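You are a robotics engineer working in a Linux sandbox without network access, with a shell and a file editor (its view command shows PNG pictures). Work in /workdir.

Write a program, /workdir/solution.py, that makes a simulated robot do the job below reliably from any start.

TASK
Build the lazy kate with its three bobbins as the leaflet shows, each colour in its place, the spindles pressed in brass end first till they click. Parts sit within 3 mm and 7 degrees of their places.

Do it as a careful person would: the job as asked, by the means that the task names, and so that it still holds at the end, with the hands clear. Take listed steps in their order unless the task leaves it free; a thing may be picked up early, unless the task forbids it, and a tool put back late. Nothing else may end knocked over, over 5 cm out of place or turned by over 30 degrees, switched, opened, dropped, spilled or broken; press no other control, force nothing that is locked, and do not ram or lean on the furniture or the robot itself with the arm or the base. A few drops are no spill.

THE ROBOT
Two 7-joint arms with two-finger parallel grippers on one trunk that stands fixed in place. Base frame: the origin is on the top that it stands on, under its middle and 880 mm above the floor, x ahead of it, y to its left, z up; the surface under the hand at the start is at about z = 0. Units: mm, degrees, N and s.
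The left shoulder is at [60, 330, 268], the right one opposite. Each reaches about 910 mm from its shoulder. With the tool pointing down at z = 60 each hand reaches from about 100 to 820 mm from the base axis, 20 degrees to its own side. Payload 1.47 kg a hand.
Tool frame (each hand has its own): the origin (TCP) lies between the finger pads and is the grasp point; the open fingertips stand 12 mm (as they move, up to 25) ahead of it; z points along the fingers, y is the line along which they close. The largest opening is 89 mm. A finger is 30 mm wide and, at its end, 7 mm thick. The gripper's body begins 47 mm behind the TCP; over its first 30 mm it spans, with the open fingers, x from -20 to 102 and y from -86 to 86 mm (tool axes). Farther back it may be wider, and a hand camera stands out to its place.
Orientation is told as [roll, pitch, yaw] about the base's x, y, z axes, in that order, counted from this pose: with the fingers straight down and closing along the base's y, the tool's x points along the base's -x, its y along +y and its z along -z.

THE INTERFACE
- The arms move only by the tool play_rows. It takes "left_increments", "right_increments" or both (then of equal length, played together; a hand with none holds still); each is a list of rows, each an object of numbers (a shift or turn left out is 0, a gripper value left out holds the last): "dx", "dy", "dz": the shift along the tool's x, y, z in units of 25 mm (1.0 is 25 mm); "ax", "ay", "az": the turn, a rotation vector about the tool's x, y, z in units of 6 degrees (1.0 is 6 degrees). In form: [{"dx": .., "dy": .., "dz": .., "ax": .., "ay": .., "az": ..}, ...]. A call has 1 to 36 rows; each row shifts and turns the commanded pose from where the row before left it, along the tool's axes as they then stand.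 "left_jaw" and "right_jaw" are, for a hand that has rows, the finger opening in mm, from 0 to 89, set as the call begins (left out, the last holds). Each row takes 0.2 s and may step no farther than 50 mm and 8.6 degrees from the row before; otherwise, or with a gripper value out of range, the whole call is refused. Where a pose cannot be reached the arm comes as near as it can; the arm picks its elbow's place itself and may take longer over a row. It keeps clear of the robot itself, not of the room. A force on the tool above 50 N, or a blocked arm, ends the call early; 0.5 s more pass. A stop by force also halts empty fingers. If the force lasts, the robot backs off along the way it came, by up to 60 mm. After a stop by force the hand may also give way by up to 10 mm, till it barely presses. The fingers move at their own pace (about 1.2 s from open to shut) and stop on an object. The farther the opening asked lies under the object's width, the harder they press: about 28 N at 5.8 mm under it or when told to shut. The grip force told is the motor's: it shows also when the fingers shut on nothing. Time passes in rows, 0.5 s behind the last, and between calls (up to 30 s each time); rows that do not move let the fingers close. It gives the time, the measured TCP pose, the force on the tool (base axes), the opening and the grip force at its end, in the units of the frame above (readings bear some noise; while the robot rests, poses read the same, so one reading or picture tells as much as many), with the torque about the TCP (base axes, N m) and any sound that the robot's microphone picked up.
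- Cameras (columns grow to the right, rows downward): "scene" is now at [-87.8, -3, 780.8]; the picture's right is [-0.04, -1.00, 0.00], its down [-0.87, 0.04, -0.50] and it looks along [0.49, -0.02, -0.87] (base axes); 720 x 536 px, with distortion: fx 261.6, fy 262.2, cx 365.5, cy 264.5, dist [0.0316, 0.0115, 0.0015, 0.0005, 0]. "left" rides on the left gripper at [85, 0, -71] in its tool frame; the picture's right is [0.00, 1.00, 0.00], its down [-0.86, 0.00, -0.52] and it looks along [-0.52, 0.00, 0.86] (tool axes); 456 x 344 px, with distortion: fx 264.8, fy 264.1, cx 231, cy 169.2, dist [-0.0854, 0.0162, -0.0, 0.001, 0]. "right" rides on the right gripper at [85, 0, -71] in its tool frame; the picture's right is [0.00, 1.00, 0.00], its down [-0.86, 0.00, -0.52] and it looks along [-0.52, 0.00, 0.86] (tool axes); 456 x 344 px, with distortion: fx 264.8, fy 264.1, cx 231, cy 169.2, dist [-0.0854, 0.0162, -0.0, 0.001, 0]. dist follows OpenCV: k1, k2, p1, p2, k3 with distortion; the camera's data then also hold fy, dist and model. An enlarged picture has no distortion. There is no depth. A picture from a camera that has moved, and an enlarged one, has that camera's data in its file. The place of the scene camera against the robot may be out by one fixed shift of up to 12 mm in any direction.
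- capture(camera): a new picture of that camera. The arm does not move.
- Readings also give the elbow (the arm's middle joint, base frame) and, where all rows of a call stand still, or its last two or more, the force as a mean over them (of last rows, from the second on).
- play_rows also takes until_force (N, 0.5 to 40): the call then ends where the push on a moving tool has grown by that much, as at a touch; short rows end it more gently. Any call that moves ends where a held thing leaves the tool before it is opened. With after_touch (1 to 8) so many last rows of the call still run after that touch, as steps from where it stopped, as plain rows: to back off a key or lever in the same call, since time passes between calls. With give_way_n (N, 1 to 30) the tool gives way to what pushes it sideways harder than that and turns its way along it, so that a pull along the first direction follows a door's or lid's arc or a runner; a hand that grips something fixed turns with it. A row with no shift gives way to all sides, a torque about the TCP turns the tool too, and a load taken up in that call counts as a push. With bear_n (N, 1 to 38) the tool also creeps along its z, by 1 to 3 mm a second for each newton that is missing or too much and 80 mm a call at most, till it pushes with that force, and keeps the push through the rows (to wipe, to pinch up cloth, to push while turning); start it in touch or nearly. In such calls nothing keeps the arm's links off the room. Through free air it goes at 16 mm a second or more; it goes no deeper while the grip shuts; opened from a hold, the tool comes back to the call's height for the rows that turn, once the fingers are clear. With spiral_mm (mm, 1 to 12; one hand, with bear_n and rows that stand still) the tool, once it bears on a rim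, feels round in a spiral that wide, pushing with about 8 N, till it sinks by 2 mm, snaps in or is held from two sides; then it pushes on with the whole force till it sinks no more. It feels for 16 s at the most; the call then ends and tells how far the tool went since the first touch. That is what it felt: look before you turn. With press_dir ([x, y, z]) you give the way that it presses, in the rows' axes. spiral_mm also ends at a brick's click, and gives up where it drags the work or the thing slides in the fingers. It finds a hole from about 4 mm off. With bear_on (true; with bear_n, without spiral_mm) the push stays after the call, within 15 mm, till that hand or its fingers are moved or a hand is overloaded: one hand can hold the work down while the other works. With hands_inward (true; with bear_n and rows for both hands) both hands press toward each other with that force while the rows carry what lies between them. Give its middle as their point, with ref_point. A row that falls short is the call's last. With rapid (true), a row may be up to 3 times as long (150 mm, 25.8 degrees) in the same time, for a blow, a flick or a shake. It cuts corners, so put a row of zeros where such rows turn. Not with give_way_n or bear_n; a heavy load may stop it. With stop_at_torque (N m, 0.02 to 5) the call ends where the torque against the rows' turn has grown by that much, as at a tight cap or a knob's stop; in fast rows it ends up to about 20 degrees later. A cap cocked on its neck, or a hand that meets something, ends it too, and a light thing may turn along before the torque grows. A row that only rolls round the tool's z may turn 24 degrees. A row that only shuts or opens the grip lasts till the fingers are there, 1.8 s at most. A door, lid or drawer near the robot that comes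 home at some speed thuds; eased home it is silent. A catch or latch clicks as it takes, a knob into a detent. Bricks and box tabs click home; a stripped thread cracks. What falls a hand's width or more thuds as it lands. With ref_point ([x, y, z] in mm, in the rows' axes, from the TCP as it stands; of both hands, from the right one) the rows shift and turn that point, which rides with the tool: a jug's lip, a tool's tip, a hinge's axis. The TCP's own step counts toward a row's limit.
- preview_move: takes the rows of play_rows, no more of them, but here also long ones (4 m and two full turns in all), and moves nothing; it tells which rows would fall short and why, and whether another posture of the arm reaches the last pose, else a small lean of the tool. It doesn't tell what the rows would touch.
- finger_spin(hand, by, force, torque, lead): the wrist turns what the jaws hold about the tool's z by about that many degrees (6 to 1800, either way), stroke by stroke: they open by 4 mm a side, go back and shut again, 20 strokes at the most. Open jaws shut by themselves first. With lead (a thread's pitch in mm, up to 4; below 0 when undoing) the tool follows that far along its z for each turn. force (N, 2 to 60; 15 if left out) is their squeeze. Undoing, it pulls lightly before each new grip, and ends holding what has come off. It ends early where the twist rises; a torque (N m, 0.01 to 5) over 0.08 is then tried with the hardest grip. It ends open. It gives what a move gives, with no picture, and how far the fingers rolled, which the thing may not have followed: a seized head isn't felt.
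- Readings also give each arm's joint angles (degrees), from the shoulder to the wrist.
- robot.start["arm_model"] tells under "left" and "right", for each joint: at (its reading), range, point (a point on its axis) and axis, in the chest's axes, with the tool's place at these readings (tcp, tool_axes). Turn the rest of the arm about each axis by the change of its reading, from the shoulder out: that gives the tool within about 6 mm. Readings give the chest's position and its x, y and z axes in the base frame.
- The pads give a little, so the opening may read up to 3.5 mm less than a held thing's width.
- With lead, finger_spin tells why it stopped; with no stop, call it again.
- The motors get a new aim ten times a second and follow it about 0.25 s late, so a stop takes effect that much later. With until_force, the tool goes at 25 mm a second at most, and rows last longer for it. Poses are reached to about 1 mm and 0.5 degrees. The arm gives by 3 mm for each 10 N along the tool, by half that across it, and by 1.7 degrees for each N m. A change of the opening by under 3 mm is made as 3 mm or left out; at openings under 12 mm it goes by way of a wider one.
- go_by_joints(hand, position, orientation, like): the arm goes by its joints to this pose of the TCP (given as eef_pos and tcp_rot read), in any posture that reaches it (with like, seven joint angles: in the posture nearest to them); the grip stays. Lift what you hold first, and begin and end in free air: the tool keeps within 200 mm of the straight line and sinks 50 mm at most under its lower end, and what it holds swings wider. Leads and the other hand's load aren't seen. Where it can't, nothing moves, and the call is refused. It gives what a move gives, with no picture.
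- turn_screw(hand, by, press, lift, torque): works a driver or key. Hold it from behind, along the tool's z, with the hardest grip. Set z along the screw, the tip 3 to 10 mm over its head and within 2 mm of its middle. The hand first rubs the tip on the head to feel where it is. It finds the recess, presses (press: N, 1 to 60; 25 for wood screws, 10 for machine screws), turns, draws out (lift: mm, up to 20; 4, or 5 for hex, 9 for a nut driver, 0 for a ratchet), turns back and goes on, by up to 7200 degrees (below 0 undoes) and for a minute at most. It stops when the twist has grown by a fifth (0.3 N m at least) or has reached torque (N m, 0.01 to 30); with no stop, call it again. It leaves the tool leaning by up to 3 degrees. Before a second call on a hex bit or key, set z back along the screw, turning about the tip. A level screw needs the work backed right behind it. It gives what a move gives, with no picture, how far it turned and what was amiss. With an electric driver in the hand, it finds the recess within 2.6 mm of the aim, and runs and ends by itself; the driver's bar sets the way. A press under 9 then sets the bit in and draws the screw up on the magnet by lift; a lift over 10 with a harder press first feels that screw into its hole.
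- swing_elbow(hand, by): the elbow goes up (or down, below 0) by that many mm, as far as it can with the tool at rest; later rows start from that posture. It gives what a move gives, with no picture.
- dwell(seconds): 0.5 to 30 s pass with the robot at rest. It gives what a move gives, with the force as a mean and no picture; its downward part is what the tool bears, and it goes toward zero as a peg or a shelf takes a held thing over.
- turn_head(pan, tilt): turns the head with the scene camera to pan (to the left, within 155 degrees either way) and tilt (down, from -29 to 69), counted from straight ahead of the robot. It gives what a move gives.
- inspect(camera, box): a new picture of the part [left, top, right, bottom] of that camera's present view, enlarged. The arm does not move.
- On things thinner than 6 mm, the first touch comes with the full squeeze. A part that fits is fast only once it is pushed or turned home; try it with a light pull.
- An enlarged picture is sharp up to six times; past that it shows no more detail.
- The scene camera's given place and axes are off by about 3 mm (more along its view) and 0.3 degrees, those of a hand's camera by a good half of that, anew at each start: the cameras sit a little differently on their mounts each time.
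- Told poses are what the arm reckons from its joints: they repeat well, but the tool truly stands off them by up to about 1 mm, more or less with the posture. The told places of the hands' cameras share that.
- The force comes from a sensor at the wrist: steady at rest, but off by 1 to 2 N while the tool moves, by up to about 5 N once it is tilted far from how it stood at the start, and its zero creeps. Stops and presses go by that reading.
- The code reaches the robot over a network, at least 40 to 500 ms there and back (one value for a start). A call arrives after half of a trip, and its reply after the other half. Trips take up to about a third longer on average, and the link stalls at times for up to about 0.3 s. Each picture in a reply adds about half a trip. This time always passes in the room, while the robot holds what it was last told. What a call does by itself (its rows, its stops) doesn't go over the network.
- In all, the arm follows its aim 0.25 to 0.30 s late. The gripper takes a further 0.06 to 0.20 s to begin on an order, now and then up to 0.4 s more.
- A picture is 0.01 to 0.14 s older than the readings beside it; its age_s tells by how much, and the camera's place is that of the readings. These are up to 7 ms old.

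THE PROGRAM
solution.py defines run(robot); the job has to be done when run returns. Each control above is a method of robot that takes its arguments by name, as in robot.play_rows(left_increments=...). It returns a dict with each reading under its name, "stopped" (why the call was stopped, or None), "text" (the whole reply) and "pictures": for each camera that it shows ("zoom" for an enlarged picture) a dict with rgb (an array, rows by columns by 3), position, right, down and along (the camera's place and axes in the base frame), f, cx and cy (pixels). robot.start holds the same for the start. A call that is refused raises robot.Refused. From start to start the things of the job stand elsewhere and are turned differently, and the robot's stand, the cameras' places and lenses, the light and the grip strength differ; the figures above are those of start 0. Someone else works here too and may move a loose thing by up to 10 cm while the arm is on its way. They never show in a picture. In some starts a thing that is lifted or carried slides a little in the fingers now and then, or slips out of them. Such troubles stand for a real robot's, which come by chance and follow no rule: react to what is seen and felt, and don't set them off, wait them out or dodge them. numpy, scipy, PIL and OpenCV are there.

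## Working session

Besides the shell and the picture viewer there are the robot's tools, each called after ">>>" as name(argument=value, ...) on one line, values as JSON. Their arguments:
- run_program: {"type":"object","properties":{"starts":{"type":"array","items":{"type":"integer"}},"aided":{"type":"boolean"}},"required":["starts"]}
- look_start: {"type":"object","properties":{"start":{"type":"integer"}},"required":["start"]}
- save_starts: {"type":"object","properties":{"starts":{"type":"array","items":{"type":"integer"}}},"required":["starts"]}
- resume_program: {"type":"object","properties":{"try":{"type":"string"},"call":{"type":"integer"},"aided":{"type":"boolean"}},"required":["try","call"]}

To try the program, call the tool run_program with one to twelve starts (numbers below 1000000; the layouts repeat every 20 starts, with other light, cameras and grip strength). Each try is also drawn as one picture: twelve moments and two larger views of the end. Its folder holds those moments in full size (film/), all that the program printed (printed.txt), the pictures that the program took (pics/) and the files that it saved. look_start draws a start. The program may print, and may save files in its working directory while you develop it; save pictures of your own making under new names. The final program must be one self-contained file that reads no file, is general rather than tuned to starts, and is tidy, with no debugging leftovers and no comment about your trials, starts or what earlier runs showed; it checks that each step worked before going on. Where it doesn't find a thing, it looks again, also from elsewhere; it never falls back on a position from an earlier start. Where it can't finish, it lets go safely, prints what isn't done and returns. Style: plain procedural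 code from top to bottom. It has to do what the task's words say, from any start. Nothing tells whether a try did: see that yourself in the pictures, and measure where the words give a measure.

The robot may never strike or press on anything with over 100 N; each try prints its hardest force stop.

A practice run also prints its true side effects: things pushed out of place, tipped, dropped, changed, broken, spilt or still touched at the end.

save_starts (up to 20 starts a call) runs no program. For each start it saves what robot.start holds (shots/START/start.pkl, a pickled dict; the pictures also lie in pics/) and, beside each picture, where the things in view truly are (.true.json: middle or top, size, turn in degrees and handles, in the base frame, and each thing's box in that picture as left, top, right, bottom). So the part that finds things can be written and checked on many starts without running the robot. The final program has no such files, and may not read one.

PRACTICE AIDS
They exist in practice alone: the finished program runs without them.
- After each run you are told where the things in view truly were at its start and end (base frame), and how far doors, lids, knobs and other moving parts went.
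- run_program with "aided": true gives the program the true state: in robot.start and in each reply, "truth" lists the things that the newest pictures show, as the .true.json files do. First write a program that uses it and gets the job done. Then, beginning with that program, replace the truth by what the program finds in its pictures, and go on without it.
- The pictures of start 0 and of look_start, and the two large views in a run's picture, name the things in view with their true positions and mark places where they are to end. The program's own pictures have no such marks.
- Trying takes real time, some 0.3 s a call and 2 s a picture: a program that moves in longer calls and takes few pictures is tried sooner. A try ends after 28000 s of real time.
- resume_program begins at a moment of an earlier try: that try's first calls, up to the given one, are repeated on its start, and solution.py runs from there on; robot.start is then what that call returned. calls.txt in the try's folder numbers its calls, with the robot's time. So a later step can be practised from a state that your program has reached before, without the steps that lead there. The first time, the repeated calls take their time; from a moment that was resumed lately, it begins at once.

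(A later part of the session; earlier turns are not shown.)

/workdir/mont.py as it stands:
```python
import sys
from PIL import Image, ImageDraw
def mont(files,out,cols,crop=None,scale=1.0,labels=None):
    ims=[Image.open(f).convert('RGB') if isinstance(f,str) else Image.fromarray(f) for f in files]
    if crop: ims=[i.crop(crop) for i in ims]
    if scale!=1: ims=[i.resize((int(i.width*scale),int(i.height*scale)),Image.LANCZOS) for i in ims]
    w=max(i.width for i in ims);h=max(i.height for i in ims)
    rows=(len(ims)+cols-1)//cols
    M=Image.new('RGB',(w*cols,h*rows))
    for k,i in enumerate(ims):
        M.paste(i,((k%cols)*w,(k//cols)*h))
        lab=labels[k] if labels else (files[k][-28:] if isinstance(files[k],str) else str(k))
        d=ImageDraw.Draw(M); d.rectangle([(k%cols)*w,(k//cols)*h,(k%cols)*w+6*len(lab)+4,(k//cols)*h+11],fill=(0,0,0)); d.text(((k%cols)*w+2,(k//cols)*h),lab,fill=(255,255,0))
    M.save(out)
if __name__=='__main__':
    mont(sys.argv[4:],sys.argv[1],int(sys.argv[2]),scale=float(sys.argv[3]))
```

```bash
cd /workdir && sed -n 1,330p dev/p5.py
```

```text
# ---------------------------------------------------------------- getting to know the room

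def calibrate(hand):
    """Corrects a hand camera's mount from three looks at the base; gives the base's pose as this hand finds it."""
    base, marks, sightings = STATE["fixtures"]["base"]["pose"], SHAPES["base"]["edges"][:, :3], []
    for yaw in (0, 80, 160):
        move(hand, *route(hand, (base[0] + UP * 150, tool_rotation(0, 0, yaw * SIDES[hand]))), opening=89)
        view = look(hand)
        if yaw == 0:
            set_grey(view)
        pose, _ = fit([view], "base", base, [8, 8, 0, 0, 0, 1])
        pose, score = fit([view], "base", pose, [1.5, 1.5, 2, 0.4, 0.4, 0.3])
        pixels = project(view, apply(pose, marks))
        if score > 0.25:
            sightings.append((view, in_picture(view, pixels), pixels))
    if len(sightings) < 2:
        raise Mishap(f"the {hand} hand's camera doesn't see the base")

    def misses(values):
        STATE["mount_error"][hand] = values[:3], turn(values[3:6], 1)
        guess = base[0] + (*values[6:8], 0), turn(UP, values[8]) @ base[1]
        return guess, np.concatenate([(project(view, apply(guess, marks)) - pixels)[shown].ravel()
                                      for view, shown, pixels in sightings])

    usual, start = np.array([2, 2, 2, 0.2, 0.2, 0.2, 20, 20, 3]), misses(np.zeros(9))[1]
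    slopes = np.array([misses(change)[1] - start for change in np.diag(usual / 4)]).T * 4
    return misses(-usual * np.linalg.solve(slopes.T @ slopes + 15 * np.eye(9), slopes.T @ start))[0]


def see_fixtures():
    """Finds the fixtures with the head camera, turning the head if need be."""
    for pan, tilt in ((0, 58), (0, 50), (15, 60), (-15, 60)):
        ask("turn_head", pan=pan, tilt=tilt)
        note_camera("scene")
        view = look("scene", grid((100, 680), (-600, 600), (0, 200)))
        set_grey(view)
        if find_fixtures(view):
            return view
    raise Mishap("the base, the rack or the leaflet isn't to be seen")


def learn_room():
    """Finds the fixtures, brings all cameras into agreement on the base, and reads the leaflet's colour order."""
    for hand in SIDES:
        note_camera(hand)
        park(hand)
    view = see_fixtures()
    found = {"scene": STATE["fixtures"]["base"]["pose"]}
    for hand in SIDES:
        found[hand] = calibrate(hand)
        park(hand)
    base = (found["left"][0] + found["right"][0]) / 2, Rotation.from_matrix([found[h][1] for h in SIDES]).mean().as_matrix()
    STATE["bias"] = {camera: base[0] - pose[0] for camera, pose in found.items()}
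    STATE["aim"] = {hand: tool_pose(hand) for hand in SIDES}
    if not find_fixtures(view):
        see_fixtures()
    STATE["fixtures"]["base"]["pose"] = base
    lay_floor()
    leaflet = STATE["fixtures"]["leaflet"]
    for margin in (10, 60):
        order = colour_order(look("scene", apply(leaflet["pose"], SHAPES["leaflet"]["skin"]), margin))
        if order:
            return order
    raise Mishap("the leaflet's colours can't be read")


def still_there(views, thing):
    """Whether the pictures show a loose part where it was, or what is built hides that place."""
    for view in views:
        pixels = project(view, apply(thing["pose"], colour_points(thing["kind"])))
        if in_picture(view, pixels).mean() > 0.7:
            if quality(view, thing) > 0.35 or refit(view, thing, 2.5)["quality"] > 0.3:
                return True
            if sample(np.float32(silhouettes(view, STATE["built"])), pixels[None]).mean() > 0.3:
                return True
    return False


def survey():
    """Brings the loose parts and the clutter up to date from the head camera, with the hands aside."""
    for hand in SIDES:
        park(hand)
    middle = STATE["fixtures"]["board"]["pose"][0][1]
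    views = [look("scene", grid((130, 620), (middle + y - 215, middle + y + 215), [0])) for y in (430, 0, -430)]
    STATE["loose"] = [thing for thing in STATE["loose"] if still_there(views, thing)]
    find_racked(views)
    find_parts(views)
    map_clutter(views)


def parts_for(job):
    return [thing for thing in STATE["loose"] if (thing["kind"], thing["colour"]) == (job["kind"], job["colour"])]


def search_with_hands(job):
    """Looks for a job's part with the hand cameras, where the head camera may not see it."""
    STATE["mistaken"] = []
    for x, y, yaw in ((380, 0, 170), (330, 130, 90), (300, 380, 90), (480, 300, 60), (220, 520, 90)):
        for hand, side in SIDES.items():
            pose = np.array([x, y * side, 270.0]), tool_rotation(0, 0, yaw * side)
            park(OTHER[hand])
            if in_reach(hand, *route(hand, pose)):
                move(hand, *route(hand, pose), opening=89)
                find_parts([look(hand)])
            if parts_for(job):
                return


# ---------------------------------------------------------------- taking a part

RODS = ("spindle", "core", "post")
SYMMETRIC = ("pad", "core", "bar")
GRIP_HEIGHTS = dict(spindle=36, core=36, post=17.5, knob=1.5)  # along a part's axis, as it is put on
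LYING_GRIP_HEIGHTS = dict(spindle=-14, core=-17, post=-36)  # these leave room for the other hand
SLANTS = dict(post=-20)  # leaning the hand keeps it clear of the knobs
HOVER = 75


def slant_of(grip):
    """By how much a held part's top leans toward the hand's camera."""
    return np.degrees(np.arctan2(grip[0, 2], -grip[2, 2]))


def needs_other_hand(kind, slant):
    return abs(slant) > 120 or (kind in RODS and abs(slant) > 52)


def slant_cost(kind, slant):
    """How awkward it is to put on a part that is held at this slant."""
    if abs(slant) <= 36:
        return abs(slant - SLANTS.get(kind, 0)) * (1 if kind in SLANTS else 0.25)
    if kind in RODS:
        return 20 + 0.25 * abs(slant + 90) if -125 < slant < -55 else np.inf
    if kind in ("pulley", "disc") and abs(slant) > 150:
        return 20 + 0.25 * (180 - abs(slant))
    return 0.25 * slant if 0 < slant < 82 and kind != "bar" else np.inf


def grip_at(kind, rotation):
    """The grip on a part that is so turned in the tool's frame, with its width and the depth of the fingers' bite."""
    skin = SHAPES[kind]["skin"]
    lying = kind in RODS and needs_other_hand(kind, slant_of(rotation))
    point = UP * (LYING_GRIP_HEIGHTS if lying else GRIP_HEIGHTS).get(kind, 0)
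    near = (skin[abs(skin[:, 2] - point[2]) < 12] - point) @ rotation.T
    width = 2 * near[:, 1].max()
    thickness = (abs(rotation[2, 2]) > 0.7) * (SHAPES[kind]["half"] + point[2]) or near[:, 2].max()
    bite = min(thickness - 1, fingertips(width))
    return (UP * (fingertips(width) - bite) - rotation @ point, rotation), width, bite


def possible_grips(thing):
    """Ways to hold a part from above as it lies, each with a cost."""
    kind, (position, rotation) = thing["kind"], thing["pose"]
    level = np.degrees(np.arctan2(rotation[2, 1], rotation[2, 0]))
    spins = dict(bar=(90, 270), post=around(90)).get(kind, level + np.array(around(10)))
    for closing in (rotation @ turn(UP, spin)[:, 1] for spin in spins):
        if abs(closing[2]) > 0.4:
            continue
        for pitch in range(-30, 31, 10):
            along = turn(closing, pitch) @ unit(closing * closing[2] - UP)
            tool = np.c_[np.cross(closing, along), closing, along]
            for own in [rotation] + [rotation @ turn(EYE[0], 180)] * (kind in SYMMETRIC):
                cost = slant_cost(kind, slant_of(tool.T @ own)) + 0.05 * abs(pitch) + 20 * abs(closing[2])
                if cost < np.inf:
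                    grip, width, bite = grip_at(kind, tool.T @ own)
                    cost += 30 * (kind == "post" and width < 17)
                    for shift in (0, -8, 8):
                        pose = compose((position, own), invert((grip[0] + (shift, 0, 0), grip[1])))
                        yield dict(pose=pose, part=(position, own), width=width, bite=bite, cost=cost + 0.6 * abs(shift))


def grip_plans(thing):
    """The grips for which there is room, for either hand, the best first."""
    grips, plans = list(possible_grips(thing)), []
    known = known_heights(without=thing)
    maps = spread_out(known, 2), spread_out(known, 9), spread_out(STATE["clutter"], 4)
    for width in {round(grip["width"]) for grip in grips}:
        group = [grip for grip in grips if round(grip["width"]) == width]
        for spare in (16, 8):
            needs = lifts(gripper_points(width + spare, width), [grip["pose"] for grip in group], *maps)
            for grip, hard, near, unknown in zip(group, *needs):
                rise = max(hard + 1, 0)
                if rise < max(0.55 * grip["bite"], 1.5 if thing["kind"] == "spindle" else 3):
                    cost = 2 * rise + 0.6 * np.clip(near - rise, 0, 15) + 0.5 * np.clip(unknown - rise, 0, 100) - spare
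                    plans += [dict(grip, pose=raised(grip["pose"], rise), opening=width + spare, hand=hand,
                                   cost=grip["cost"] + cost + hand_cost(hand, grip["pose"])) for hand in SIDES]
    for plan in plans:
        plan["cost"] += 25 * sum(is_like(plan, failed) for failed in thing.get("failed", []))
    return sorted(plans, key=lambda plan: plan["cost"])


def hand_cost(hand, pose):
    """How much a hand has to cross over, turn its wrist or be woken for a pose."""
    yaw, now = (lean_and_yaw(hand, rotation)[1] * SIDES[hand] for rotation in (pose[1], STATE["aim"][hand][1]))
    crossing = max(-SIDES[hand] * pose[0][1], 0)
    return (0.06 * crossing + 0.025 * abs(yaw - 60) + 0.02 * abs(yaw - now) + 4 * STATE["parked"][hand]
            + 1000 * (not -25 < yaw < 285))


def is_like(plan, other):
    return plan["hand"] == other["hand"] and angle(plan["pose"][1][:, 0], other["pose"][1][:, 0]) < 28


def is_close(pose, other):
    shift, twist = compose(invert(pose), other)
    return np.linalg.norm(shift) < 18 and Rotation.from_matrix(twist).magnitude() < 0.3


def first_in_reach(plans, above):
    """The best plan whose pose the hand reaches from that far above."""
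    refused = []
    for plan in plans:
        if len(refused) < 14 and not any(is_like(plan, other) for other in refused):
            hand, hover = plan["hand"], raised(plan["pose"], above)
            park(OTHER[hand])
            if is_close(STATE["aim"][hand], hover) or in_reach(hand, *route(hand, hover), plan["pose"]):
                return plan
            refused.append(plan)
    raise Mishap("the hand finds no room or doesn't reach")


def refit(view, thing, slack):
    if not thing.get("racked"):
        return settle(view, thing, slack)
    pose, score = fit([view], thing["kind"], thing["pose"], [slack, slack, 0, 0.7, 0.7, 0], stiffness=0.01)
    return dict(thing, pose=pose, quality=score)


def look_closely(hand, thing):
    """Finds a part anew with the hand's camera: at its place, else anywhere in view."""
    kind, colour = thing["kind"], thing["colour"]
    others = [other for other in all_things() if other is not thing]
    known = [other for other in others if other["kind"] != "base" or kind == "bar"]
    view = look(hand, apply(thing["pose"], SHAPES[kind]["skin"]), 22)
    found = [refit(view, thing, 2 if thing.get("racked") else 4)]
    for wide, rare, enough in ((False, False, 0.45), (True, False, 0.4), (True, True, 0.3)):
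        if not thing.get("racked"):
            view = look(hand) if wide and not rare else view
            found += [guess for guess in candidates(view, kind, colour, known, 1, rare)
                      if not any(overlap(guess, other) for other in others)]
        best = max(found, key=lambda guess: guess["quality"])
        if best["quality"] > (0.2 if thing.get("racked") else enough):
            return thing.update(pose=best["pose"], quality=best["quality"])
    thing["doubts"] = thing.get("doubts", 0) + 1
    if thing["doubts"] > 1:
        forget(thing)
        STATE["mistaken"].append(thing)
    raise Mishap(f"the {kind} isn't where it was")


def forget(thing):
    STATE["loose"] = [other for other in STATE["loose"] if other is not thing]


def close_on(hand, thing, pose, width):
    """Shuts the fingers on a part that lies in this pose; tells whether they hold it."""
    set_fingers(hand, width - 8)
    if not -5 < reading(hand, "width") - width < 4:
        return False
    STATE["held"][hand] = dict(kind=thing["kind"], colour=thing["colour"], width=width,
                               grip=compose(invert(tool_pose(hand)), pose))
    return True


def take(thing):
    """Picks a loose part up; gives the hand that holds it."""
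    for looks in range(4):
        plan = first_in_reach(grip_plans(thing), HOVER)
        hand, hover = plan["hand"], raised(plan["pose"], HOVER)
        if looks and is_close(STATE["aim"][hand], hover):
            break
        move(hand, *route(hand, hover), opening=plan["opening"])
        try:
            look_closely(hand, thing)
        except Mishap:
            thing.setdefault("failed", []).append(plan)
            raise
    else:
        raise Mishap(f"the {thing['kind']} is seen differently from each side")
    move(hand, hover, opening=plan["opening"], tolerance=1.5)
    left = feel_to(hand, plan["pose"], 5)
    if left > 1:
        follow(hand, [raised(tool_pose(hand), 0.7)])
    held = left < 4 and close_on(hand, thing, plan["part"], plan["width"])
    if not held:
        thing.setdefault("failed", []).append(plan)
        set_fingers(hand, plan["opening"])
    else:
        forget(thing)
    move(hand, hover, step=35, tolerance=np.inf)
    if not held:
        raise Mishap(f"the fingers didn't get the {thing['kind']}")
    return hand


def check_grip(hand, *also):
    """Finds in a picture how the held part now sits in the fingers; gives its pose."""
    held, tool = STATE["held"][hand], tool_pose(hand)
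    kind, pose = held["kind"], compose(tool, held["grip"])
    view = look(hand, np.vstack([apply(pose, SHAPES[kind]["skin"]), *also]), 14)
    roll, pitch = dict(spindle=(0.6, 1.2), post=(0.6, 1.5), bar=(1, 1.5), core=(0.7, 2)).get(kind, (1.5, 4))
    spread = np.array([2, 0.6, 3, roll, pitch, 0.6 if "box" in SHAPES[kind] or abs(held["grip"][1][0, 2]) > 0.5 else 0])
    fits = [fit([view], kind, pose, spread, tool[1], stiffness=0.006)]
    if fits[0][1] < 0.55:
        for shift, twist in (((0, 0, 7), 0), ((0, 0, -7), 0), ((7, 0, 0), 0), ((-7, 0, 0), 0), ((0, 0, 0), 3), ((0, 0, 0), -3)):
            start = pose[0] + tool[1] @ shift, turn(tool[1][:, 1], twist * pitch) @ pose[1]
            other, score = fit([view], kind, start, spread, tool[1], stiffness=0.004)
            fits.append((other, score - 0.04))
    pose, score = max(fits, key=lambda one: one[1])
    if score > 0.2:
        held["grip"] = compose(invert(tool), pose)
    return compose(tool, held["grip"])


def hand_over(giver):
    """Passes a part that lies or is upside down in the fingers to the other hand, which takes it by its top."""
    taker, side, held = OTHER[giver], SIDES[giver], STATE["held"][giver]
    kind, meeting = held["kind"], np.array([370.0, 0, 330])
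    if kind in RODS:
        giving, taking = tool_rotation(0, -45, -90 * side), tool_rotation(0, 45, -90 * side)
    else:
        giving, taking = tool_rotation(0, 89, 90 * side), tool_rotation(89 * side, 0, 0)
    axis, wanted = giving @ held["grip"][1][:, 2], -taking[:, 2]
    giving = turn(unit(np.cross(axis, wanted)), angle(axis, wanted)) @ giving
    move(giver, *route(giver, (meeting - giving @ held["grip"][0], giving)), step=35)
    part = check_grip(giver)
    grip, width, _ = grip_at(kind, turn(EYE[1], 180 - SLANTS.get(kind, 0)))
    poses = [compose((part[0], part[1] @ turn(UP, spin)), invert(grip)) for spin in around(180 if kind == "post" else 2)]
```

```bash
cd /workdir && sed -n 331,600p dev/p5.py; cat dev/hook.py; cat dev/tl.py; cat mk.sh
```

```text
    pose = max(poses, key=lambda one: np.trace(one[1].T @ taking))
    move(taker, *route(taker, compose(pose, (-60 * UP, EYE))), opening=width + 20)
    taken = feel_to(taker, pose, 7) < 5 and close_on(taker, held, part, width)
    leaver = giver if taken else taker
    let_go(leaver)
    move(leaver, compose(STATE["aim"][leaver], (-110 * UP, EYE)), step=25, tolerance=np.inf)
    park(leaver)
    if not taken:
        raise Mishap(f"the {taker} hand didn't get the {kind} from the other")
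    return taker


def put_down(hand):
    """Lays what a hand holds on the freest spot on its side of the board."""
    held = STATE["held"][hand]
    spots = grid(span(240, 400, 10), SIDES[hand] * span(120, 380, 10), [0])
    heights = spread_out(np.maximum(known_heights(), STATE["clutter"]), 45)
    spot = spots[np.argmin((heights + 0.3 * spread_out(heights, 45))[cells_of(spots)])]
    rotation = tool_rotation(0, 0, 60 * SIDES[hand])
    pose = raised((spot, rotation), lifts(hand_points(hand), [(spot, rotation)], STATE["floor"])[0][0])
    move(hand, *route(hand, raised(pose, HOVER)))
    feel_to(hand, raised(pose, -4), 4)
    let_go(hand)
    move(hand, raised(pose, HOVER + SHAPES[held["kind"]]["half"]), step=35, tolerance=np.inf)


# ---------------------------------------------------------------- putting a part on

# The leaflet's steps in their order, with the height of each part's middle over the base's.
STEPS = dict(spindle=75, pad=17, pulley=29, core=72, disc=112.5, bar=130, knob=148.5, post=55.5)
INTO_BASE = ("spindle", "post")
NUDGES = [(0, 0, 0), (0, 0, 0), (0, 0, 0), (1.3, 0, 0), (-1.3, 0, 0), (0, 1.3, 0), (0, -1.3, 0)]


def list_jobs(order):
    base, jobs = STATE["fixtures"]["base"]["pose"], []
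    for kind, height in STEPS.items():
        for place, colour in zip(dict(bar=HOLES[1:2], post=[MORTISE]).get(kind, HOLES), order):
            jobs.append(dict(kind=kind, colour=colour if kind in ("pulley", "core", "disc") else None,
                             pose=(apply(base, place + UP * height), base[1])))
    return jobs


def entry_height(job):
    """How far above its place a part is as it meets its hole or its spindle's tip."""
    top = 13 if job["kind"] in INTO_BASE else STEPS["spindle"] + SHAPES["spindle"]["half"]
    return top - STEPS[job["kind"]] + SHAPES[job["kind"]]["half"]


def placing_plans(hand, job):
    """The hand's poses that would put the held part in its place, and how far above that it has to let go."""
    held, kind = STATE["held"][hand], job["kind"]
    spins = around(180) if "box" in SHAPES[kind] else twist_in_hand(hand, job) + np.array(around(10))
    poses = [compose((job["pose"][0], job["pose"][1] @ turn(UP, spin)), invert(held["grip"])) for spin in spins]
    around_it = [thing for thing in all_things() if np.linalg.norm((thing["pose"][0] - job["pose"][0])[:2]) > 5]
    maps = spread_out(known_heights(), 2), spread_out(np.maximum(height_map(around_it), STATE["clutter"]), 9)
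    hard, near = lifts(gripper_points(held["width"] + 12, held["width"]), poses, *maps)
    rises = np.maximum(hard + 1.5, 0)
    plans = [dict(hand=hand, pose=raised(pose, rise), rise=rise,
                  cost=0.5 * rise + 0.5 * np.clip(crowding - rise, 0, 25) + hand_cost(hand, pose))
             for pose, rise, crowding in zip(poses, rises, near) if rise < entry_height(job) - 9]
    return sorted(plans, key=lambda plan: plan["cost"])


def twist_in_hand(hand, job):
    """The turn about its axis at which the held part would be put on if the hand kept its yaw."""
    rotation = job["pose"][1].T @ STATE["aim"][hand][1] @ STATE["held"][hand]["grip"][1]
    return np.degrees(np.arctan2(rotation[1, 0] - rotation[0, 1], rotation[0, 0] + rotation[1, 1]))


def sight_hole(hand, job, touching):
    """Sees the held part's end and its hole in one close picture; gives how far off the hole seems from there."""
    held, tool, base = STATE["held"][hand], tool_pose(hand), STATE["fixtures"]["base"]["pose"]
    kind, pose = held["kind"], compose(tool, held["grip"])
    foot = -UP * SHAPES[kind]["half"]
    hole, end = apply(job["pose"], foot + UP * entry_height(job)), apply(pose, foot)
    view = look(hand, [hole, end], 16)
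    if touching:
        pose = raised(pose, hole[2] - end[2])
    pose, score = fit([view], kind, pose, [1.5, 1.5, 0, 0, 0, 0], stiffness=0.004)
    if score > 0.1:
        held["grip"] = compose(invert(tool), pose)
    seen, score = fit([view], "base", base, [1, 1, 0, 0, 0, 0], stiffness=0.01)
    return (seen[0] - base[0]) * (score > 0.05)


def thread(hand, job):
    """Lowers the held part onto its spindle or into its hole, trying anew where it doesn't go in."""
    kind, entry = job["kind"], entry_height(job)
    above, foot = entry + (18 if kind in INTO_BASE else 10), -UP * SHAPES[kind]["half"]
    plan = first_in_reach(placing_plans(hand, job), above)
    move(hand, *route(hand, raised(plan["pose"], above - plan["rise"])), step=40)
    offset, touched = np.zeros(3), False
    for nudge in NUDGES:
        if not touched:
            check_grip(hand)
        if kind in INTO_BASE and not touched:
            plan = placing_plans(hand, job)[0]
            move(hand, raised(plan["pose"], above - plan["rise"]))
            offset = sight_hole(hand, job, False)
        plans = [plan for plan in placing_plans(hand, job) if is_like(plan, dict(hand=hand, pose=STATE["aim"][hand]))]
        if not plans:
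            break
        goal, rise = (plans[0]["pose"][0] + offset + nudge, plans[0]["pose"][1]), plans[0]["rise"]
        move(hand, raised(goal, entry + 6 - rise), step=25, tolerance=0.6 if kind in INTO_BASE + ("bar",) else 1)
        feel_to(hand, raised(goal, -1.5), 4 if kind == "spindle" else 7)
        pose = check_grip(hand)
        off = apply(pose, foot) - apply(job["pose"], foot)
        if off[2] < entry - 7 and np.linalg.norm(off[:2]) < 4.5 and angle(pose[1][:, 2], UP) < (3 if kind == "bar" else 12):
            if kind != "spindle" or press_in(hand, goal):
                return
        touched = kind in INTO_BASE and abs(off[2] - entry) < 4 and not touched
        if touched:
            sight_hole(hand, job, True)
        move(hand, raised(STATE["aim"][hand], above - min(off[2], entry)), step=25)
    raise Mishap(f"the {kind} doesn't go in")


def press_in(hand, line):
    """Presses the held spindle down in short steps, keeping the hand on this line; tells whether it is fast."""
    STATE["heard"], rest = "", reading(hand, "contact_force")[2]
    for _ in range(16):
        (position, rotation), aim = tool_pose(hand), STATE["aim"][hand]
        twist = Rotation.from_matrix(line[1] @ rotation.T).as_rotvec(degrees=True)
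        step = 0.8 * (line[0] - position) * (1, 1, 0) - 2.5 * UP
        if not follow(hand, [(aim[0] + step, turn(twist, 0.6) @ aim[1])]):
            break
        if "snap" in STATE["heard"] or "click" in STATE["heard"] or reading(hand, "contact_force")[2] - rest > 30:
            break
    follow(hand, [tool_pose(hand)])
    if "snap" in STATE["heard"] or "click" in STATE["heard"]:
        return True
    return feel_to(hand, raised(STATE["aim"][hand], 12), 3.5) > 4


def seen_height(hand, job):
    """How far above its place the hand's camera sees a job's part, or None if it isn't there at all."""
    kind, skin = job["kind"], SHAPES[job["kind"]]["skin"]
    rises = span(0, entry_height(job), 1.5)
    view = look(hand, np.vstack([apply(raised(job["pose"], rise), skin) for rise in rises[[0, -1]]]), 8)
    thing = dict(job, racked=kind == "spindle")
    scores = [quality(view, dict(thing, pose=raised(job["pose"], rise))) - 0.0005 * rise for rise in rises]
    fits = [fit([view], kind, raised(job["pose"], rise), [0.7, 0.7, 2, 0, 0, 0], stiffness=0.02)[0]
            for rise in (0, rises[np.argmax(scores)])]
    scores = [quality(view, dict(thing, pose=pose)) + bonus for pose, bonus in zip(fits, (0.04, 0))]
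    return (fits[np.argmax(scores)][0] - job["pose"][0])[2] if max(scores) > (0.2 if kind == "spindle" else 0.3) else None


def push_down(hand, job):
    """Pushes a part that hangs on its spindle down with the fingertips; tells whether it is felt to be home."""
    rotation = tool_rotation(0, 0, lean_and_yaw(hand, STATE["aim"][hand][1])[1])
    top = job["pose"][0] + UP * (SHAPES[job["kind"]]["half"] + fingertips(13))
    goal = raised((top, rotation), max(lifts(gripper_points(13, 13), [(top, rotation)], known_heights())[0][0] + 2, 0))
    above = raised((top, rotation), entry_height(job) + 15)
    move(hand, *route(hand, above), opening=0 if job["kind"] == "knob" else 13)
    feel_to(hand, raised(goal, -1), 8)
    home = tool_pose(hand)[0][2] < top[2] + 2
    move(hand, above, step=35, tolerance=np.inf)
    return home


def put_on(hand, job):
    """Puts the held part in its place and makes sure that it is there."""
    kind, slipped = job["kind"], False
    try:
        thread(hand, job)
        let_go(hand)
    except Mishap as mishap:
        if STATE["held"][hand]:
            raise
        print(mishap)
        slipped = True
        set_fingers(hand, 70)
    rotation = STATE["aim"][hand][1]
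    upright = tool_rotation(0, 0, lean_and_yaw(hand, rotation)[1]) if rotation[2, 2] > -0.8 else rotation
    move(hand, raised(STATE["aim"][hand], max(228 - STATE["aim"][hand][0][2], 30)), tolerance=np.inf)
    if slipped or upright is not rotation:
        move(hand, *route(hand, (job["pose"][0] * (1, 1, 0) + UP * 235, upright)))
    for _ in range(3):
        height = seen_height(hand, job)
        if height is None:
            break
        if kind in INTO_BASE and (height > 4 or slipped and kind == "spindle"):
            STATE["loose"].append(dict(job, pose=raised(job["pose"], height), racked=True))
            break
        if height < 3 or kind in INTO_BASE or push_down(hand, job):
            return STATE["built"].append(job)
    raise Mishap(f"the {kind} isn't in its place")


# ---------------------------------------------------------------- the whole job

def free_hands():
    """Lays down whatever is held and takes both hands aside."""
    for hand in sorted(SIDES, key=lambda one: STATE["held"][one] is not None):
        try:
            if STATE["held"][hand]:
                put_down(hand)
            park(hand)
        except Mishap as mishap:
            print(mishap)


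def build_in(job):
    """Does one job, looking round and beginning anew after each mishap; tells whether it is done."""
    for _ in range(7):
        try:
            if not parts_for(job):
                search_with_hands(job)
            if not parts_for(job):
                raise Mishap(f"no {job['kind']} is to be found")
            parts = parts_for(job)
            hand = take(min(parts, key=lambda thing: 1000 * len(thing.get("failed", []))
                            + np.linalg.norm(thing["pose"][0] - job["pose"][0])))
            if needs_other_hand(job["kind"], slant_of(STATE["held"][hand]["grip"][1])):
                hand = hand_over(hand)
            put_on(hand, job)
            return True
        except Mishap as mishap:
            print(mishap)
            free_hands()
            survey()
    return False


def run(robot):
    cameras = (*SIDES, "scene")
    STATE.update(robot=robot, reading=robot.start, heard="", cameras={}, grey={}, fixtures={}, built=[], loose=[],
                 mistaken=[], clutter=np.zeros(CELLS, np.float32), bias={camera: np.zeros(3) for camera in cameras},
                 mount_error={camera: (np.zeros(3), EYE) for camera in cameras},
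                 held=dict.fromkeys(SIDES), parked=dict.fromkeys(SIDES, False))
    STATE["aim"] = {hand: tool_pose(hand) for hand in SIDES}
    left_to_do = ["all"]
    try:
        jobs = list_jobs(learn_room())
        STATE["parts"] = [(job["kind"], job["colour"]) for job in jobs]
        left_to_do = [f"{colour or ''} {kind}".strip() for kind, colour in STATE["parts"]]
        survey()
        for job in jobs:
            if not build_in(job):
                break
            left_to_do.pop(0)
    except (Mishap, robot.Refused) as mishap:
        print(mishap)
    free_hands()
    print("Not built in: " + ", ".join(left_to_do) if left_to_do else "The lazy kate is built.")


# ---- development hook (not part of the final program)
import pickle as _pk, time as _tm, copy as _cp, traceback as _tb
_LOG = open('log.txt', 'w'); _N = [0]; _PICS = []; _REC = []; _TRUTH = [None]; _T0 = _tm.time()
_NAME = {'felt brake pad': 'pad', 'bobbin pulley': 'pulley', 'bobbin core': 'core', 'bobbin end disc': 'disc', 'spindle knob': 'knob', 'top bar': 'bar', 'yarn guide post': 'post'}
np.set_printoptions(precision=1, suppress=True, linewidth=200)
def _log(*a): print(*a, file=_LOG); _LOG.flush()
def print(*a, **k):
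    import builtins
    builtins.print(*a, **k)
    if not k: _log('!!', *a)
_ask = ask
def ask(control, **a):
    r = _ask(control, **a); _N[0] += 1
    if r.get('truth') is not None and r.get('pictures'): _TRUTH[0] = r['truth']
    if control == 'inspect': _PICS.append((_N[0], a['camera'], {k: v for k, v in r['pictures']['zoom'].items() if k != 'rgb'}, r.get('truth')))
    elif control == 'play_rows':
        h = 'left' if 'left_increments' in a else 'right'
        ex = [l[:110] for l in r['text'].split('\n') if not l.startswith(('stopped', 't:', 'left_', 'right_', 'chest', 'head', 'left joints', 'right joints'))]
        _log(f"   #{_N[0]} t={r['t']} {h[0]} n={len(a[h + '_increments'])}{' g' if 'until_force' in a else ''} p={tool_pose(h)[0]} r={r[h + '_tcp_rot']} F={r[h + '_contact_force']} w={r[h + '_width']}", (r['stopped'] or '')[:70], *ex)
    elif control == 'preview_move':
        if 'every' not in r['text']: _log(f"   #{_N[0]} preview", r['text'][:200].replace('\n', ' '))
    else: _log(f"   #{_N[0]} t={r.get('t')}", control, r['stopped'] or '')
    return r
def _desc(t, pose=None):
    pose = pose or t['pose']
    s = f"{t['kind']} {t.get('colour') or ''} {pose[0]} tilt {angle(pose[1][:, 2], UP):.1f} q={t.get('quality', 0):.2f}"
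    c = [o for o in _TRUTH[0] or [] if _NAME.get(o['name'], 'spindle' if 'spindle' in o['name'] else '') == t['kind']]
    if c:
        o = min(c, key=lambda o: np.linalg.norm(o['centre'] - pose[0])); s += f" | err {pose[0] - o['centre']} true tilt {o['tilt']}"
    return s
def _grip(h):
    g = STATE['held'][h]
    return g and f"grip {g['grip'][0]} up {np.degrees(g['grip'][1][:2, 2])}"
def _wrap(name, after=None, save=False):
    f = globals()[name]
    def w(*a, **k):
        n0, p0, t0 = _N[0], len(_PICS), _tm.process_time()
        if save: snap = _cp.deepcopy((a, {k: v for k, v in STATE.items() if k not in ('robot', 'reading', 'floor', 'clutter')}, {k: v for k, v in STATE['reading'].items() if k not in ('pictures', 'arm_model')}))
        r = 'raised'
        try:
            r = f(*a, **k); return r
        finally:
            try: txt = after(r, *a) if after and not (isinstance(r, str) and r == 'raised') else r
            except Exception as e: txt = repr(e)
            _log(f"{name}[{len(_REC)}] #{n0} ({_tm.process_time() - t0:.1f}s):", txt)
            if save:
                _REC.append(dict(name=name, n=n0, snap=snap, pics=_PICS[p0:], after=_cp.deepcopy((a, STATE['held'], STATE['loose']))))
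                _pk.dump(_REC[-1], open(f'rec{len(_REC) - 1:03d}.pkl', 'wb'))
    globals()[name] = w
_wrap('look_closely', lambda r, h, t: _desc(t), True)
_wrap('check_grip', lambda r, h, *a: f"{_desc(STATE['held'][h], r)} {_grip(h)}", True)
_wrap('sight_hole', lambda r, h, j, t: f"touch={t} offset {r} {_grip(h)}", True)
_wrap('seen_height', lambda r, h, j: f"{r} {_desc(j)}", True)
_wrap('survey', lambda r: f"missing {missing_parts()} odd " + '; '.join(_desc(t) for t in STATE['loose'] if not t.get('racked') and (t['quality'] < .45 or t['pose'][1][2, 2] < .99)), True)
_wrap('first_in_reach', lambda r, *a: f"{r['hand']} {r['pose'][0]} lean,yaw {lean_and_yaw(r['hand'], r['pose'][1])[0]} {lean_and_yaw(r['hand'], r['pose'][1])[1]:.0f} cost {r['cost']:.1f} open {r.get('opening')} rise {r.get('rise')}")
_wrap('learn_room', lambda r: f"{r} base {STATE['fixtures']['base']['pose'][0]} bias {STATE['bias']} mount {[STATE['mount_error'][h][0] for h in SIDES]}", True)
for _n in ('press_in', 'push_down', 'hand_over', 'put_down', 'search_with_hands'): _wrap(_n)
_build = build_in
def build_in(job):
    _log(f"=== JOB {job['kind']} {job['colour']} {job['pose'][0]} t={STATE['reading']['t']} wall={_tm.time() - _T0:.0f}")
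    return _build(job)
_run = run
def run(robot):
    try: _run(robot)
    except Exception:
        _log(_tb.format_exc()); raise
    _log('END', STATE['reading']['t'], f"wall={_tm.time() - _T0:.0f}")
    look('scene', apply(STATE['fixtures']['base']['pose'], grid((-60, 60), (-125, 125), (0, 170))), 10)
import sys,pickle,glob,time,json,os
from PIL import Image
sys.path.insert(0,'/workdir')
from mont import mont
np=__import__('numpy'); np.set_printoptions(precision=2,suppress=True,linewidth=170)
def loadsrc(*parts):
    g={}
    exec(''.join(open(f'/workdir/dev/{p}.py').read() for p in parts),g); return g
def pk(f): return pickle.load(open(f if f.endswith('.pkl') else f+'.pkl','rb'))
def undist(p):
    import cv2
    if 'dist' not in p: return p
    K=np.array([[p['f'],0,p['cx']],[0,p['fy'],p['cy']],[0,0,1]]);K2=K.copy();K2[1,1]=K[0,0]
    q={k:v for k,v in p.items() if k!='dist'}; q['rgb']=cv2.undistort(p['rgb'],K,np.array(p['dist'],float),None,K2); return q
def draw(g,view,rgb,things,s=2,box=None,col=(255,0,0)):
    import cv2
    im=cv2.resize(rgb,None,fx=s,fy=s,interpolation=cv2.INTER_CUBIC); P=[]
    for t in things:
        pts,_,ok=g['template'](view,t['kind'],t['pose']); px=(g['project'](view,g['apply'](t['pose'],pts))+.5)*s-.5; P.append(px)
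        for u,v in px[ok]: cv2.circle(im,(int(round(u*8)),int(round(v*8))),8 if s>1 else 4,col,-1,cv2.LINE_AA,3)
    if box:
        P=np.vstack(P); c=(P.min(0)+P.max(0))/2; r=max((P.max(0)-P.min(0)).max()*.62,20)
        im=cv2.warpAffine(im,np.array([[1,0,r-c[0]],[0,1,r-c[1]]])*box/2/r,(box,box),flags=cv2.INTER_LINEAR)
    return im
def toolpose(g,d,h):
    from scipy.spatial.transform import Rotation as Rot
    return np.array(d['state'][h+'_eef_pos']),Rot.from_euler('xyz',d['state'][h+'_tcp_rot'],degrees=True).as_matrix()@np.diag([-1.,1,-1])

def mkview(g,p,cam='scene'):
    p=undist(p); return g['make_view'](p,g['picture_pose'](p),cam)
#!/bin/bash
cat "$@" > /workdir/solution.py
```

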